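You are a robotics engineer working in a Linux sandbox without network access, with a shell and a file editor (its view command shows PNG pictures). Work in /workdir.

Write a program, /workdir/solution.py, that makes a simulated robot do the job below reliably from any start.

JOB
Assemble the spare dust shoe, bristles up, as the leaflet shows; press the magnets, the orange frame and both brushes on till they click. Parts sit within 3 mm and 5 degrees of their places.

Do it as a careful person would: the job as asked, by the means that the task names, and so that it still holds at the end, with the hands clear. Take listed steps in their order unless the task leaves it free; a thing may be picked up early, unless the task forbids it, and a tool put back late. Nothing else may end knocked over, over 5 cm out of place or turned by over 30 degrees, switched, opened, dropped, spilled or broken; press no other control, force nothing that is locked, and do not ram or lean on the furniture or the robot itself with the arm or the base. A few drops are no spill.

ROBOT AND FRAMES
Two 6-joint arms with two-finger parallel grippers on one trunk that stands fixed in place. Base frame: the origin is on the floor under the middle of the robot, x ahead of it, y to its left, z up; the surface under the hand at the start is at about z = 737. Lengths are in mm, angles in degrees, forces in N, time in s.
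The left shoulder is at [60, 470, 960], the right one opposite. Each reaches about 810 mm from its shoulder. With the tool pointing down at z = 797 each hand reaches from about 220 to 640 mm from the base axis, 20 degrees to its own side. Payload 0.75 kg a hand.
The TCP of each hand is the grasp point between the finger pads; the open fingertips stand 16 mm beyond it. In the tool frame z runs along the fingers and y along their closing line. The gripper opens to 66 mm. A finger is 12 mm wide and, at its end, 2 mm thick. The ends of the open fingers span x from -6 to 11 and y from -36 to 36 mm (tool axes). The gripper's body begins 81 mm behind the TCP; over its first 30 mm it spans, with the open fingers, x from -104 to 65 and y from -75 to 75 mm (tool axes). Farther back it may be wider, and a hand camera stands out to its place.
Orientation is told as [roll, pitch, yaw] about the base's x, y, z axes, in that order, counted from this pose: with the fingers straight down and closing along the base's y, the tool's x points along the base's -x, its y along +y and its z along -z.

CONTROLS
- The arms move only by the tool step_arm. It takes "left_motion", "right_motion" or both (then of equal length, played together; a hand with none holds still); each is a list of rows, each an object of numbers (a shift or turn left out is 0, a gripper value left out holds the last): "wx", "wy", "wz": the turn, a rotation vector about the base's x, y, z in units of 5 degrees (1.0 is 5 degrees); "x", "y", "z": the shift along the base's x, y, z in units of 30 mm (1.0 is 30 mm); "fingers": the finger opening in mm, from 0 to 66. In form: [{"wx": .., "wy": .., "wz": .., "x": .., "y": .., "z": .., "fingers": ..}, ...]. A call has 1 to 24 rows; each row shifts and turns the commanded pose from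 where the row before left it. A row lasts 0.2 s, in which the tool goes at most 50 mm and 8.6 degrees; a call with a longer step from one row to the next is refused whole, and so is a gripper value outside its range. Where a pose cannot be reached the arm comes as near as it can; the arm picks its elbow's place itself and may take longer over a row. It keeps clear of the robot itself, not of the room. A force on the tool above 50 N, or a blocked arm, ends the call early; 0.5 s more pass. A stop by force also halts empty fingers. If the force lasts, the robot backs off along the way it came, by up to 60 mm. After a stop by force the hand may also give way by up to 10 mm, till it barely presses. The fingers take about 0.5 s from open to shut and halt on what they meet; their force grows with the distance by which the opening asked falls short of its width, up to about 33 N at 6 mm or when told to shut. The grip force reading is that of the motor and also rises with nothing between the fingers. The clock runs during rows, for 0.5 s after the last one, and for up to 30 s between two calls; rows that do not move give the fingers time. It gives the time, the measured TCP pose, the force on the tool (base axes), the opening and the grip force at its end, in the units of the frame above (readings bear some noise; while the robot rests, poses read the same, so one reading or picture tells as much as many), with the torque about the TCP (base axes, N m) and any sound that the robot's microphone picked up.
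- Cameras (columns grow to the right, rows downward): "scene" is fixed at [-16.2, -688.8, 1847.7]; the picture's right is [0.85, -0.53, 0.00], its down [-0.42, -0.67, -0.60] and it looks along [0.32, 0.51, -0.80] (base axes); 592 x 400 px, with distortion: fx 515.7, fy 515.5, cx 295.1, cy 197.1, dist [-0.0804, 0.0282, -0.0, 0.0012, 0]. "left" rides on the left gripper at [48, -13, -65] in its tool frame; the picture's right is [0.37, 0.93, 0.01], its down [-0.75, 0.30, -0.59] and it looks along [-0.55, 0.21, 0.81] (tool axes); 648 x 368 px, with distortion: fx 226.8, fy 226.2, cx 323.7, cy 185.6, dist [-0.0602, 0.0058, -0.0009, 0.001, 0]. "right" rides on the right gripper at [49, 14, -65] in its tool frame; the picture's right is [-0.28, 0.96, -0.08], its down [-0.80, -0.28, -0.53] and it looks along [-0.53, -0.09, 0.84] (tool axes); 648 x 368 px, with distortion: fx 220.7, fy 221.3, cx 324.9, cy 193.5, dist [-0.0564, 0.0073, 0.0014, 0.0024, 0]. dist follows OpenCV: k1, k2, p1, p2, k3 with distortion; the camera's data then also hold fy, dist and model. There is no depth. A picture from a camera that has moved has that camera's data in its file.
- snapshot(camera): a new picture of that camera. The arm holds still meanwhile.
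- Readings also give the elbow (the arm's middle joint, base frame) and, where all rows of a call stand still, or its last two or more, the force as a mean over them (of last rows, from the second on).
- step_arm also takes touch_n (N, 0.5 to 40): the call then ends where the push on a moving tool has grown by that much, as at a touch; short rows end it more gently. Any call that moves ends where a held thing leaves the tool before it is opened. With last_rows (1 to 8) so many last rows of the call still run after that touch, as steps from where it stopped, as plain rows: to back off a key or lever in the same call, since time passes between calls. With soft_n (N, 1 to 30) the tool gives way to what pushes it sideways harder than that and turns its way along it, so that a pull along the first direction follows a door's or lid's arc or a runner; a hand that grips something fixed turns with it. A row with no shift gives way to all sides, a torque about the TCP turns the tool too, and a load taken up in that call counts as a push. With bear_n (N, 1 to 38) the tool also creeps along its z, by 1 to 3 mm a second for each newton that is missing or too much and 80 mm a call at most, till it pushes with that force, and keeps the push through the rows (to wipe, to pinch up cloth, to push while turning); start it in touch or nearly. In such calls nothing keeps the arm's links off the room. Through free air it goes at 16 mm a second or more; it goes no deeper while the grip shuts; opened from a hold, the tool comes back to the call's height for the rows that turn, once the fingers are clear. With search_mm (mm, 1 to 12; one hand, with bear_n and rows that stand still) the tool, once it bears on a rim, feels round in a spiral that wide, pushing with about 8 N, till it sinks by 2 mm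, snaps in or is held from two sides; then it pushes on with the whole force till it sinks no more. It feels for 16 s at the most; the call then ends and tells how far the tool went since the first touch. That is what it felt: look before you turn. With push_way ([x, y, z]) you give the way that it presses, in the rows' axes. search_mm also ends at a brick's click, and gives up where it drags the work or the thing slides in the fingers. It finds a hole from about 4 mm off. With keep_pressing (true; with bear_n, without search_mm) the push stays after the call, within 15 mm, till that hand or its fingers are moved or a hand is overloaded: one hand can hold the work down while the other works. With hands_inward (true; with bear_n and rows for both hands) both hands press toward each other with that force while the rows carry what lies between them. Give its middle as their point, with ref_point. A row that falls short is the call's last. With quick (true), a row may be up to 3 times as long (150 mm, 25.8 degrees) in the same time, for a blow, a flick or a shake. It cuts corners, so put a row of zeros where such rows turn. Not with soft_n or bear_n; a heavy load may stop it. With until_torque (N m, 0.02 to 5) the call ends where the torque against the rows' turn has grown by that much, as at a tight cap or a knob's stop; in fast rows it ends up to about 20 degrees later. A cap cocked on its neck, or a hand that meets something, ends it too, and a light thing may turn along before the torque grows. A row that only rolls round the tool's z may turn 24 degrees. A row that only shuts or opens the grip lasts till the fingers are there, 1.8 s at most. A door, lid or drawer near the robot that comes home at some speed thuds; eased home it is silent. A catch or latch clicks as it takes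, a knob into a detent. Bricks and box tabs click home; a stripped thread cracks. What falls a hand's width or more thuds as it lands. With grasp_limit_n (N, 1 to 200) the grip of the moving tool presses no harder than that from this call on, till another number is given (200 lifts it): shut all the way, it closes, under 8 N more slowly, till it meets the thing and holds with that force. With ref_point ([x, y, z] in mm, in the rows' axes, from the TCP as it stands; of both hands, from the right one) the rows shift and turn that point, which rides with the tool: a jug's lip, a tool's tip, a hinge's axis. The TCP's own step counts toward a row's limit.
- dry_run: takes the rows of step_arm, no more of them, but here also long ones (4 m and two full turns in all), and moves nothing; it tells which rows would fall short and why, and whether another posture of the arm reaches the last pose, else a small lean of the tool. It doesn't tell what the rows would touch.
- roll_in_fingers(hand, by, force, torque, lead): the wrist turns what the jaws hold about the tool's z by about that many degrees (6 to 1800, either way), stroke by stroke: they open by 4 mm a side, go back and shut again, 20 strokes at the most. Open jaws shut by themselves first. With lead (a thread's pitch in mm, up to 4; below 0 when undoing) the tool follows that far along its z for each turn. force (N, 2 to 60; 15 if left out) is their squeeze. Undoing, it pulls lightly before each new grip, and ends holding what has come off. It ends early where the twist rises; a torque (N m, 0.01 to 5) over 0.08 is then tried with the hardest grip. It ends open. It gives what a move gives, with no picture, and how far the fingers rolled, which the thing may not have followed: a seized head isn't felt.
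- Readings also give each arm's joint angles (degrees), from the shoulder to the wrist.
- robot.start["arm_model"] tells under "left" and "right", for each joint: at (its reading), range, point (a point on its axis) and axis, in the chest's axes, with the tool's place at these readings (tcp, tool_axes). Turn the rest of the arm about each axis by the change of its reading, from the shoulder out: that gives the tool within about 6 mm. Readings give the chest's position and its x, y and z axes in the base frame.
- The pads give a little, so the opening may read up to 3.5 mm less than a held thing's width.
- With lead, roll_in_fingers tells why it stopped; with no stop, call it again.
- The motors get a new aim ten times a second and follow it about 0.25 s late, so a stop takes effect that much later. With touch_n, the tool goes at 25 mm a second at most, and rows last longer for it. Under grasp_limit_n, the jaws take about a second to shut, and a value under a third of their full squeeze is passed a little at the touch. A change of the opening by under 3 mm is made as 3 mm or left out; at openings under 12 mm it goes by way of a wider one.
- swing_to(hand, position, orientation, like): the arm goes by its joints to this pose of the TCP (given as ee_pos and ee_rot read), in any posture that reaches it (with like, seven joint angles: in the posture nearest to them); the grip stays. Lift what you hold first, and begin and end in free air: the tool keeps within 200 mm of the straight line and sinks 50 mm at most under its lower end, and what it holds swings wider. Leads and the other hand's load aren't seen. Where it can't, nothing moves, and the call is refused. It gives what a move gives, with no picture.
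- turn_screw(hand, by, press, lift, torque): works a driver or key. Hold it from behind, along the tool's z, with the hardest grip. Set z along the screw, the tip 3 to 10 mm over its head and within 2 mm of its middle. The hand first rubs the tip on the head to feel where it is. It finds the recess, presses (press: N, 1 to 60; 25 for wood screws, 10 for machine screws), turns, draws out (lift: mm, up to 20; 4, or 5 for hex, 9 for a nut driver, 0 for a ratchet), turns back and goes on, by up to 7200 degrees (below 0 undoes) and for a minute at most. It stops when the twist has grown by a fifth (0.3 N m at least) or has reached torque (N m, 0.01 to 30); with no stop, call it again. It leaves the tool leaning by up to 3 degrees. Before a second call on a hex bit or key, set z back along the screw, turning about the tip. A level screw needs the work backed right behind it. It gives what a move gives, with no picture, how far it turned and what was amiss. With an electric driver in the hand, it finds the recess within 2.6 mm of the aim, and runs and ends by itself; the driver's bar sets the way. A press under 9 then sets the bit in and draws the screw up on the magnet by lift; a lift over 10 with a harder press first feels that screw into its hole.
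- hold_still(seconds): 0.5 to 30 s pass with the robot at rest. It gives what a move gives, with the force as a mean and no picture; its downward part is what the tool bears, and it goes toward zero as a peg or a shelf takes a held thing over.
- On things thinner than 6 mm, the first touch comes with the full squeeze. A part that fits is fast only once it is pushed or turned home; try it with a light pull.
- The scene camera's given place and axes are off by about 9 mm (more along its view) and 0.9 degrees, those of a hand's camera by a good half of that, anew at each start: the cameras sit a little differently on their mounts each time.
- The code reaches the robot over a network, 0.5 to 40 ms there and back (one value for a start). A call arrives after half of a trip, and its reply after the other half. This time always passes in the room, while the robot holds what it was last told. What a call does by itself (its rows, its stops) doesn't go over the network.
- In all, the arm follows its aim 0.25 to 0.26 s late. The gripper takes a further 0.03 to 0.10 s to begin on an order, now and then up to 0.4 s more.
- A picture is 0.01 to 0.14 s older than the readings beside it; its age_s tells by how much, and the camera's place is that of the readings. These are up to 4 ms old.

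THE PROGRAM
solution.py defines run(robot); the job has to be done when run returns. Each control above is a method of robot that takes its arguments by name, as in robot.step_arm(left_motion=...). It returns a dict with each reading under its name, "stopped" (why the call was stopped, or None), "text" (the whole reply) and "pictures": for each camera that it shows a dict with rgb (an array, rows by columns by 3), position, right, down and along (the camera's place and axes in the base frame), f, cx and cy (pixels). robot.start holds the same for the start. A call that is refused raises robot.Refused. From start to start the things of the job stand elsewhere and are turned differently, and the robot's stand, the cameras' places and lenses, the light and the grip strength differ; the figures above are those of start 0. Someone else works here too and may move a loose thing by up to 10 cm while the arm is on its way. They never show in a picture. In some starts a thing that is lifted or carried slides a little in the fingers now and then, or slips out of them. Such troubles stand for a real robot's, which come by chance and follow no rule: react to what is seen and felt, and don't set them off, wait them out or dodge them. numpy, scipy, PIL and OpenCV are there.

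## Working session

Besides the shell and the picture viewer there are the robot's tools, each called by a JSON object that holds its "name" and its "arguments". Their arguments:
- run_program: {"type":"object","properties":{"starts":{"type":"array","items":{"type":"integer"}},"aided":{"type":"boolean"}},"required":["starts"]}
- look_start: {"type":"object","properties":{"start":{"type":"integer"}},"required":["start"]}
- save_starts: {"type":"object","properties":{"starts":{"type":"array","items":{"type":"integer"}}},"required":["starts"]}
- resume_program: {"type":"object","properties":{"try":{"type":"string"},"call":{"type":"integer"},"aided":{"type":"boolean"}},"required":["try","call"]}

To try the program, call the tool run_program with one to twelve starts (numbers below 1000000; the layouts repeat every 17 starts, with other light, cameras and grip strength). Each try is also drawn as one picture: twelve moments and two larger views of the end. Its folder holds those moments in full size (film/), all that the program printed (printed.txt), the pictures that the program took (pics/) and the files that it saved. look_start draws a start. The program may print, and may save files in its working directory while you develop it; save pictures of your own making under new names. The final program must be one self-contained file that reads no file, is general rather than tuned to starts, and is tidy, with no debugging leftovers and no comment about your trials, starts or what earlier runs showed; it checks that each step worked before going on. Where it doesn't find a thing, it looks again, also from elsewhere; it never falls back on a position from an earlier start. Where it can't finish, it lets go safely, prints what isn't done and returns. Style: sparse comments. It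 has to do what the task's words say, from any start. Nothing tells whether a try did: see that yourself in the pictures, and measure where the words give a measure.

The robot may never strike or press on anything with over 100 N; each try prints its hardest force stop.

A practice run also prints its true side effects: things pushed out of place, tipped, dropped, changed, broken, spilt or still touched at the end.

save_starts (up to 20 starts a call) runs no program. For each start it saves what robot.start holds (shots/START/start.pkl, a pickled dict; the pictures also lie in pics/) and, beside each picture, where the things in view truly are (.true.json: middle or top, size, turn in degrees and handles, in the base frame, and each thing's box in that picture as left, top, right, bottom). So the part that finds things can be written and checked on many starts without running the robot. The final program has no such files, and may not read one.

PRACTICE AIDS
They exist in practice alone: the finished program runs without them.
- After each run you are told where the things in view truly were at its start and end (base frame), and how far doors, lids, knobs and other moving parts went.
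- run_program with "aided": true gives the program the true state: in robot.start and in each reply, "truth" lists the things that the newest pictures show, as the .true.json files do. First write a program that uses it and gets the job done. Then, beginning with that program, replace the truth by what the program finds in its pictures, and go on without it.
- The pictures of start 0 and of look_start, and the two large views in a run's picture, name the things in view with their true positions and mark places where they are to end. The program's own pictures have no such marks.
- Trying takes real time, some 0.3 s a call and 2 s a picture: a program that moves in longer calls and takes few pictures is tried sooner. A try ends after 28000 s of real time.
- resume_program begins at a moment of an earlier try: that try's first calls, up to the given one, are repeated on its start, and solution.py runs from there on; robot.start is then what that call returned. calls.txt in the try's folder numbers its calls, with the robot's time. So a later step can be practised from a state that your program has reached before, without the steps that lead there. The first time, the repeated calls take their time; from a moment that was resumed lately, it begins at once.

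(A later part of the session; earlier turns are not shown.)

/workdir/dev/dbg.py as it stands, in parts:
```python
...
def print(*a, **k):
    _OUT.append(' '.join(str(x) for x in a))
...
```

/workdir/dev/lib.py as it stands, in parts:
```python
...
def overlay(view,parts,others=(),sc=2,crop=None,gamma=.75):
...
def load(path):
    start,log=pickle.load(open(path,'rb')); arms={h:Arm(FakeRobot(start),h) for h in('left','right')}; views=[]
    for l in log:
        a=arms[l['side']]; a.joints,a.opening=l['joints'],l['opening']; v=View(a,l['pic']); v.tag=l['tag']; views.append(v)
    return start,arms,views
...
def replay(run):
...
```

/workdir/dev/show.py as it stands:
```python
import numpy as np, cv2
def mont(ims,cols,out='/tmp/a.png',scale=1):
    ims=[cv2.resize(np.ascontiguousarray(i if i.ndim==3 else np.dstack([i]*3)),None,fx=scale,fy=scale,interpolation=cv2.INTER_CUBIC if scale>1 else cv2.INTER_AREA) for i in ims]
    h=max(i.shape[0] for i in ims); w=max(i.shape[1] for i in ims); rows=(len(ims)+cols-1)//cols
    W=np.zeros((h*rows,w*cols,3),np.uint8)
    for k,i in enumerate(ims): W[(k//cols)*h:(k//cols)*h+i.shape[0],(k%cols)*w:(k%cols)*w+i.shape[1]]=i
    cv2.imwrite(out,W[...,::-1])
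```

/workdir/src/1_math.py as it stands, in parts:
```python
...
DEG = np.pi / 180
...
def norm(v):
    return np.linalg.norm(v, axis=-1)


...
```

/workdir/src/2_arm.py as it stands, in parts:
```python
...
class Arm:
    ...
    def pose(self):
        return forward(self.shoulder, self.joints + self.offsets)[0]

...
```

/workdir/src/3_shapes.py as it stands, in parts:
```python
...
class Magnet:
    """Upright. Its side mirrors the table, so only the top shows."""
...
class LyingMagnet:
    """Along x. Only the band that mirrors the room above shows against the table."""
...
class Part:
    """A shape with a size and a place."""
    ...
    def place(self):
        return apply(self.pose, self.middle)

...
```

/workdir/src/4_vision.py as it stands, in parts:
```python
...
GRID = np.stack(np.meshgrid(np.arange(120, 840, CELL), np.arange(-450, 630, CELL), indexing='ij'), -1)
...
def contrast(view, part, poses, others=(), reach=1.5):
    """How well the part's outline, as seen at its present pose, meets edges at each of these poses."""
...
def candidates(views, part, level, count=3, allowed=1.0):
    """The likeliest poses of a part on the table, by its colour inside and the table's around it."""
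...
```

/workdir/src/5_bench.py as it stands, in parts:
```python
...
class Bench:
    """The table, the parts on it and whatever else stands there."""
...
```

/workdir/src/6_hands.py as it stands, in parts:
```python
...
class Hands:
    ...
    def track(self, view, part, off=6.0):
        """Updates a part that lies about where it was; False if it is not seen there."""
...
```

{"name": "resume_program", "arguments": {"try": "016_start12", "call": 483}}

```text
start 12: the program ran to its end; ended at 796 s after 75 calls; force stops 0; side effects: none; picture: runs/019_start12/film.png
truly, at the start (base frame, mm): dust shoe body middle [425.0, 59.0, 754.0], turned -85.0 degrees; spindle collar middle [433.0, 383.0, 757.0], turned 68.0 degrees; hose grille middle [290.0, -46.0, 756.0], turned 4.0 degrees; magnet plug middle [331.0, -162.0, 752.0], turned 116.0 degrees; magnet plug middle [473.0, 202.0, 752.0], turned -138.0 degrees; brush frame middle [300.0, 94.0, 754.0], turned -90.0 degrees; wide brush middle [362.0, 289.0, 768.0], turned 40.0 degrees; narrow brush middle [396.0, -121.0, 768.0], turned -60.0 degrees; jog wheel middle [341.0, 484.0, 757.0], turned -72.0 degrees; selector knob middle [500.0, 479.0, 757.0], turned -111.0 degrees; crank handle middle [506.0, 546.0, 756.0], turned -39.0 degrees; selector knob middle [547.0, 515.0, 757.0], turned -48.0 degrees; leaflet middle [644.0, 98.0, 878.0], turned -94.0 degrees; front shell middle [419.0, 634.0, 752.0], turned -99.0 degrees; controller case middle [416.0, 728.0, 756.0], turned -96.0 degrees
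truly, at the end (base frame, mm): dust shoe body middle [435.0, 51.0, 754.0], turned -81.0 degrees; spindle collar middle [429.0, 90.0, 761.0], turned 52.0 degrees; hose grille middle [443.0, 4.0, 766.0], turned -135.0 degrees; magnet plug middle [409.0, 40.0, 763.0], turned -168.0 degrees; magnet plug middle [409.0, 159.0, 752.0], turned -102.0 degrees; brush frame middle [435.0, 51.0, 770.0], turned -81.0 degrees; wide brush middle [429.0, 93.0, 794.0], turned -81.0 degrees; narrow brush middle [396.0, -121.0, 768.0], turned -60.0 degrees; leaflet middle [644.0, 98.0, 878.0], turned -94.0 degrees; selector knob middle [500.0, 479.0, 757.0], turned -111.0 degrees; jog wheel middle [341.0, 484.0, 757.0], turned -72.0 degrees; selector knob middle [547.0, 515.0, 757.0], turned -48.0 degrees
```

```bash
cd /workdir && cut -c1-110 runs/019_start12/out.txt
```

```text
X 30
PRESS lean 0
   settle x1 [ 0.04  0.41 -0.91  0.22  0.06 -0.01]
   f 5 [-0.36  0.22 -9.73 -0.08 -0.06  0.02] z 55.3 [ 6.2 -6.   9.8] 61.6
   f 8 [ -0.51   0.15 -10.44  -0.1   -0.06  -0.06] z 54.6 [ 0.2 -1.1 11.8] 61.4
   f 11 [ -0.37  -0.37 -10.9   -0.26  -0.08  -0.03] z 54.1 [ 1.7 -0.8 16.5] 61.4
   f 14 [ -0.36  -0.37 -10.97  -0.3   -0.11  -0.03] z 54.1 [-1.   1.5 19.4] 61.4
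   f 17 [ -0.29  -0.35 -10.96  -0.3   -0.11  -0.03] z 54.1 [ 1.4 -1.2 21.8] 61.4
   f 20 [ -0.15  -0.42 -10.87  -0.23  -0.05  -0.02] z 54.2 [-8.8  9.3 23.6] 61.4
   f 23 [ -0.14  -0.34 -10.93  -0.19  -0.02  -0.02] z 54.1 [-6.   5.6 26.2] 61.4
   f 26 [ -0.07  -0.32 -11.    -0.19  -0.02  -0.02] z 54.0 [-6.9  7.3 31.3] 61.4
   f 30 [  0.01  -0.15 -10.8   -0.21  -0.01   0.01] z 54.2 [-11.   11.4  32.5] 61.4
   f 35 [  0.04  -0.17 -10.79  -0.21  -0.03   0.  ] z 54.2 [-10.2  11.2  36.5] 61.4
   f 40 [  0.14   0.15 -10.83  -0.18  -0.     0.03] z 54.2 [-13.6  14.7  40.2] 61.4
   track #0 body LOST
X 15
PRESS lean 0
   settle x5 [ 0.19  0.49 -0.63  0.03 -0.07  0.15]
   f 5 [  1.02  -0.78 -11.27  -0.22  -0.33   0.02] z 53.8 [ 3.6 -5.4  8.8] 63.0
   f 8 [  1.06  -1.1  -12.07  -0.33  -0.4    0.02] z 53.0 [ 4.5 -6.  10.8] 62.8
   f 11 [  0.87  -1.09 -12.2   -0.32  -0.29   0.15] z 52.8 [-4.3  4.7 13.3] 62.8
   f 14 [  0.88  -1.02 -12.2   -0.31  -0.28   0.15] z 52.8 [-0.7  0.8 17.6] 62.8
   f 17 [  0.89  -0.95 -12.21  -0.31  -0.28   0.16] z 52.8 [ 0.5  0.4 20.4] 62.8
   f 20 [  1.09  -0.87 -12.19  -0.34  -0.26   0.22] z 52.8 [ 0.5 -0.4 23.1] 62.8
   f 23 [  1.04  -0.74 -12.28  -0.38  -0.22   0.26] z 52.7 [ 6.  -6.2 28.1] 62.8
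   f 26 [  1.09  -0.81 -12.28  -0.39  -0.2    0.27] z 52.7 [-7.7  7.9 26.6] 62.6
   f 30 [  1.06  -0.67 -12.29  -0.43  -0.15   0.33] z 52.7 [ 3.8 -2.8 33. ] 62.6
   f 35 [  1.34  -0.62 -12.34  -0.49  -0.17   0.37] z 52.7 [ 0.1  0.8 38. ] 62.6
   f 40 [  1.37  -0.48 -12.27  -0.48  -0.16   0.38] z 52.8 [-2.2  1.9 41.4] 62.6
   track #1 body LOST
X -22
PRESS lean 0
   settle x5 [ 0.32  0.02  2.41  0.04 -0.16 -0.09]
   f 5 [ 0.97 -0.61  6.15 -0.34 -0.17 -0.27] z 71.2 [ 4.5 -5.3 14.9] 65.8
   f 8 [ 0.93 -0.22  5.92 -0.33 -0.19 -0.26] z 70.9 [ 5.1 -2.9 16.9] 65.8
   f 11 [ 0.8   0.41  5.76 -0.33 -0.19 -0.23] z 70.8 [-3.4  4.  17.5] 65.8
   f 14 [ 0.88  0.34  5.71 -0.33 -0.21 -0.23] z 70.7 [ 2.5 -1.1 21. ] 65.8
   f 17 [ 0.97  0.26  5.65 -0.37 -0.25 -0.23] z 70.7 [ 1.9 -1.8 23.1] 65.8
   f 20 [ 1.02  0.37  5.65 -0.44 -0.17 -0.23] z 70.7 [ 1.8 -1.7 26.7] 65.8
   TEXT t=789 heard: snap
   f 23 [ 1.14 -0.01  5.27 -0.65 -0.15 -0.22] z 70.3 [ 4.9 -4.3 29.8] 65.8
   track #2 body LOST
```

```bash
cd /workdir/dev && rm /tmp/a.png; python3 - <<'E'
from lib import *
vs=replay('016'); ims=[]
for i in (17,18,19,20):
    v=vs[i]; im=overlay(v,[v.parts['narrow brush']],[],3,None,.6)[::-1,::-1]; ims.append(im[330:1000,200:1150])
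mont(ims,2)
E
```

```text
(no output)
```

View /tmp/a.png

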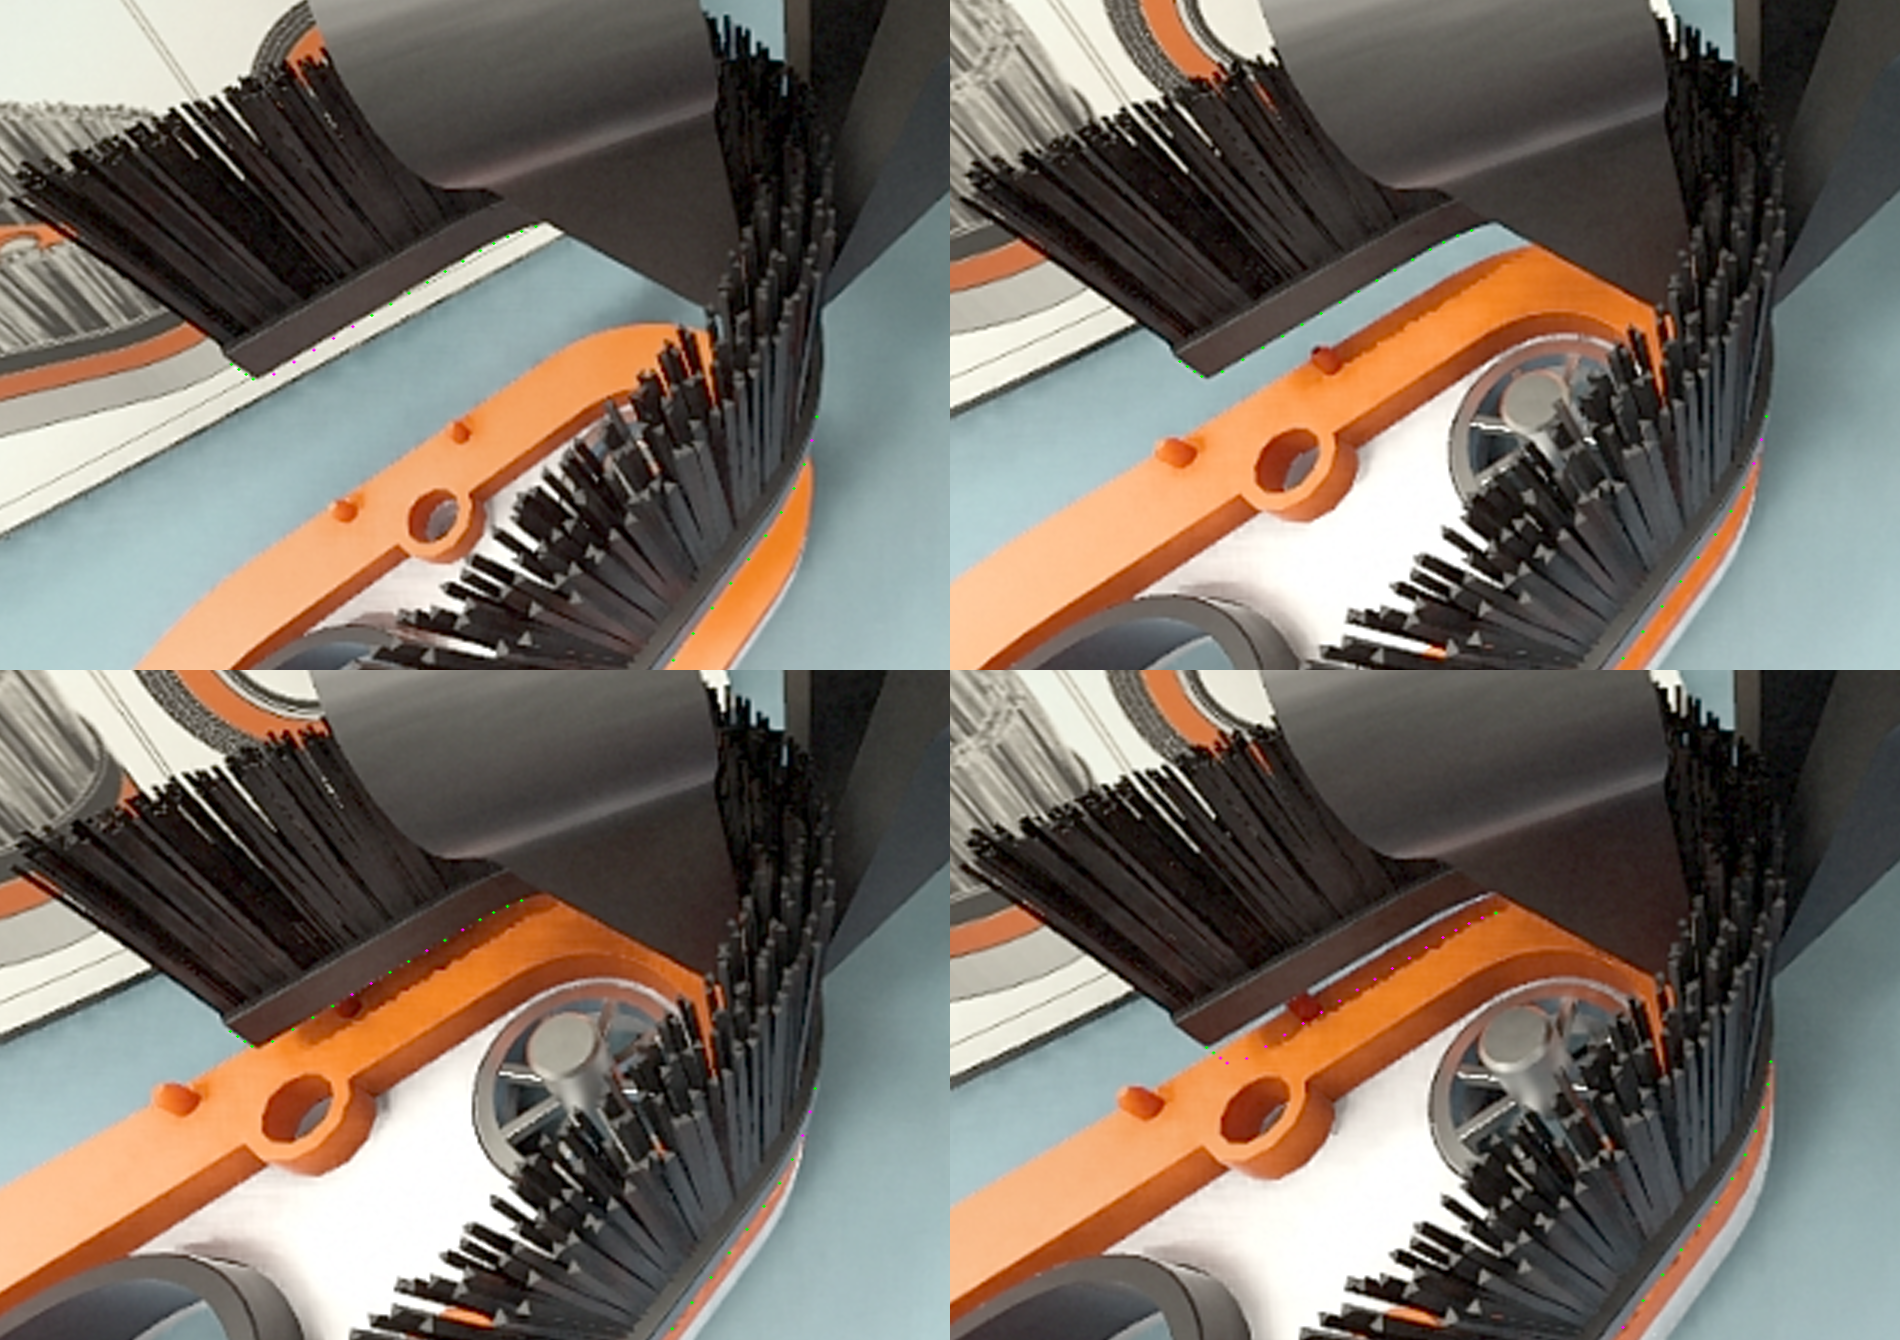

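```bash
cd /workdir/dev
cat > t7.py <<'E'
from lib import *
class HH(Hands):
    def __init__(s): pass
H=HH(); ims=[]
for run,idx in (('011',(14,15,16,21,22,31,32,33,35,38,39)),('013',(14,15,21,22,31,32,38)),('015',(24,25,26,28,31,32))):
  vs=replay(run)
  for i in idx:
    v=vs[i]; H.bench=Bench(v.level,v.scale)
    m=min((p for p in v.parts.values() if 'magnet' in p.name),key=lambda p:norm(p.place-v.tool[:3,3]))
    H.bench.parts=[p for p in v.parts.values() if p is not m]; out=[]; ps=[]
    for sh in (LyingMagnet(),Magnet()):
        p=Part('m',sh,m.pose,m.scale); c=list(candidates([v],p,v.level,1,norm(GRID-m.place[:2])<15))
        if not c: out.append('none'); continue
        p.pose=c[0][1]; r=H.track(v,p,6); ps.append(p)
        out.append('%.2f %s c%.2f'%(c[0][0],'%.2f e%.2f'%(r.share,r.error) if r else '   LOST   ',contrast(v,p,p.pose[None])[0]))
    print(run,i,'%-12s'%type(m.shape).__name__,'d=%3d'%norm(v.eye-m.place),' | '.join(out))
E
python3 t7.py
```

```text
011 14 LyingMagnet  d=116 0.86 0.83 e0.37 c0.87 | 0.77    LOST    c0.50
011 15 LyingMagnet  d=147 0.85 0.83 e0.20 c0.89 | 0.77    LOST    c0.69
011 16 LyingMagnet  d= 97 0.74 0.71 e0.30 c0.87 | 0.66    LOST    c0.52
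011 21 Magnet       d=144 0.62    LOST    c0.51 | 0.71 0.92 e0.18 c0.95
011 22 Magnet       d= 93 0.53    LOST    c0.54 | 0.51 0.88 e0.31 c0.94
011 31 LyingMagnet  d=134 0.71 0.83 e0.29 c0.92 | 0.63    LOST    c0.55
011 32 LyingMagnet  d=164 0.75 0.96 e0.19 c0.93 | 0.73    LOST    c0.55
011 33 LyingMagnet  d=115 0.48 0.75 e0.28 c0.89 | 0.51    LOST    c0.71
011 35 LyingMagnet  d=140 0.63 0.71 e0.48 c0.84 | 0.51    LOST    c0.49
011 38 Magnet       d=145 0.59    LOST    c0.55 | 0.68 1.00 e0.32 c0.94
011 39 Magnet       d= 93 0.47    LOST    c0.25 | 0.48    LOST    c0.85
013 14 LyingMagnet  d=117 0.85 0.92 e0.45 c0.87 | 0.81    LOST    c0.48
013 15 LyingMagnet  d=147 0.86 0.75 e0.30 c0.87 | 0.77    LOST    c0.65
013 21 Magnet       d=144 0.57    LOST    c0.45 | 0.69 0.92 e0.25 c0.92
013 22 Magnet       d= 93 0.53    LOST    c0.47 | 0.53 0.62 e0.20 c0.74
013 31 LyingMagnet  d=131 0.70 0.83 e0.21 c0.92 | 0.60    LOST    c0.70
013 32 LyingMagnet  d=165 0.72 0.79 e0.33 c0.87 | 0.74    LOST    c0.76
013 38 Magnet       d=145 0.63    LOST    c0.52 | 0.70 0.88 e0.27 c0.92
015 24 LyingMagnet  d=131 0.70 0.83 e0.21 c0.93 | 0.59    LOST    c0.68
015 25 LyingMagnet  d=164 0.69 0.83 e0.27 c0.88 | 0.70    LOST    c0.73
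015 26 LyingMagnet  d=118 0.49 0.62 e0.26 c0.80 | 0.42    LOST    c0.43
015 28 LyingMagnet  d=137 0.67 0.67 e0.58 c0.76 | 0.53    LOST    c0.41
015 31 Magnet       d=145 0.63    LOST    c0.58 | 0.67 0.92 e0.31 c0.94
015 32 Magnet       d= 95 0.45    LOST    c0.30 | 0.49 0.67 e0.32 c0.81
```

```bash
cd /workdir/dev && python3 - <<'E'
from lib import *
M=pickle.load(open('../runs/014_start12/moves.pkl','rb'))
for i in range(12,34):
    m=M[i]; print(i,m['ok'],(m['aim']-m['q'])/DEG,m['heading'].astype(int),m['lead'][:,0]/DEG)
M=pickle.load(open('../runs/015_start12/moves.pkl','rb'))
for side in ('left','right'):
  L=np.array([m['lead'] for m in M if m['side']==side])/DEG
  print(side,L[:,:,0].mean(0),L[:,:,0].std(0),L[:,:,1].mean(0),L[:,:,1].std(0))
E
```

```text
12 True [-0.13 -1.77  0.43 -0.22  0.47 -0.18] [-1  1  1  1 -1 -1] [ 0.06 -2.47 -0.35 -0.27  0.78  0.01]
13 True [-0.06 -3.14 -0.66 -0.25  0.68 -0.05] [-1 -1 -1 -1  1  1] [ 0.06 -2.47 -0.35 -0.27  0.78  0.01]
14 True [ 0.25 -3.25  0.59 -0.04  0.61 -0.41] [ 1 -1  1 -1 -1 -1] [ 0.06 -2.51 -0.23 -0.24  0.66 -0.11]
15 False [ 0.07 -2.51 -0.07 -0.06  0.75 -0.12] [ 1  1  1  1 -1  1] [ 0.07 -2.93 -0.07 -0.06  0.75 -0.12]
16 False [ 0.07 -2.5  -0.07 -0.06  0.75 -0.12] [-1  1  1  1 -1 -1] [ 0.07 -2.93 -0.07 -0.06  0.75 -0.12]
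17 True [ 0.1  -2.48 -0.11 -0.24  1.16 -0.12] [-1  1  1  1 -1 -1] [ 0.07 -2.93 -0.07 -0.06  0.75 -0.12]
18 True [ 0.1  -3.03 -1.41  0.24  1.49 -0.63] [-1 -1 -1  1  1 -1] [ 0.07 -2.93 -0.07 -0.06  0.75 -0.12]
19 True [-0.31 -2.89 -0.55  0.23  1.48 -0.55] [-1 -1  1  1 -1 -1] [ 0.07 -2.82 -0.81  0.22  1.29 -0.35]
20 True [ 0.18  0.44  1.78  0.04  1.63 -0.56] [-1  1  1  1 -1  1] [-0.13 -2.83 -1.01  0.21  1.51 -0.31]
21 False [ 0.19 -1.92 -0.58  0.21  1.63 -0.54] [ 1  1  1 -1 -1 -1] [ 0.19 -2.33 -0.58  0.21  1.63 -0.54]
22 False [ 0.19 -1.92 -0.58  0.21  1.63 -0.54] [ 1  1  1 -1 -1  1] [ 0.19 -2.33 -0.58  0.21  1.63 -0.54]
23 True [ 0.91  3.07  2.15 -0.39  0.67 -0.56] [ 1  1  1 -1 -1 -1] [ 0.19 -2.33 -0.58  0.21  1.63 -0.54]
24 False [ 0.72 -1.1   0.41 -0.37  0.82 -0.34] [ 1  1  1 -1 -1  1] [ 0.72 -1.34  0.41 -0.37  0.82 -0.34]
25 True [ 1.2   4.16  2.61 -0.54  0.45 -0.99] [ 1  1  1  1 -1 -1] [ 0.72 -1.34  0.41 -0.37  0.82 -0.34]
26 True [ 0.59 -0.45  0.82 -0.44  0.56 -0.59] [ 1  1  1  1 -1 -1] [ 1.02 -0.36  1.39 -0.56  0.59 -0.75]
27 True [ 0.66 -1.71 -0.2  -0.47  0.92 -0.59] [ 1 -1 -1  1  1 -1] [ 1.02 -0.36  1.39 -0.56  0.59 -0.75]
28 True [-0.24 -1.65  1.39  1.05 -0.19 -1.37] [-1  1 -1  1  1  1] [ 1.02 -0.87  0.85 -0.56  0.7  -0.75]
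29 True [-0.35 -1.35  1.88  0.96 -0.29 -1.91] [-1  1  1  1 -1 -1] [ 0.12 -1.69  1.64  0.35 -0.08 -1.37]
30 True [-0.31 -1.63  1.43  0.72 -0.4  -1.79] [-1  1 -1  1 -1 -1] [-0.01 -1.98  1.43  0.66 -0.11 -1.53]
31 True [-0.34 -1.41  1.84  1.01 -0.37 -1.79] [-1  1  1  1 -1 -1] [-0.03 -2.17  1.63  0.67 -0.16 -1.54]
32 True [-0.36 -1.32  2.14  0.9  -0.28 -1.82] [-1  1  1  1 -1 -1] [-0.06 -2.21  1.53  0.67 -0.17 -1.55]
33 True [-0.39 -1.35  2.15  0.77 -0.44 -1.73] [-1  1  1  1 -1 -1] [-0.07 -2.21  1.54  0.74 -0.16 -1.56]
left [-0.02 -2.6   0.17 -0.07  0.53 -0.28] [0.12 0.25 0.35 0.2  0.31 0.19] [0.23 0.7  0.43 0.06 0.18 0.28] [0.04 0.05 0.07 0.03 0.06 0.04]
right [ 0.07 -1.5   0.11  0.01 -0.45  0.48] [0.12 0.27 0.24 0.2  0.21 0.15] [0.27 0.73 0.43 0.06 0.07 0.25] [0.03 0.07 0.06 0.03 0.03 0.02]
```

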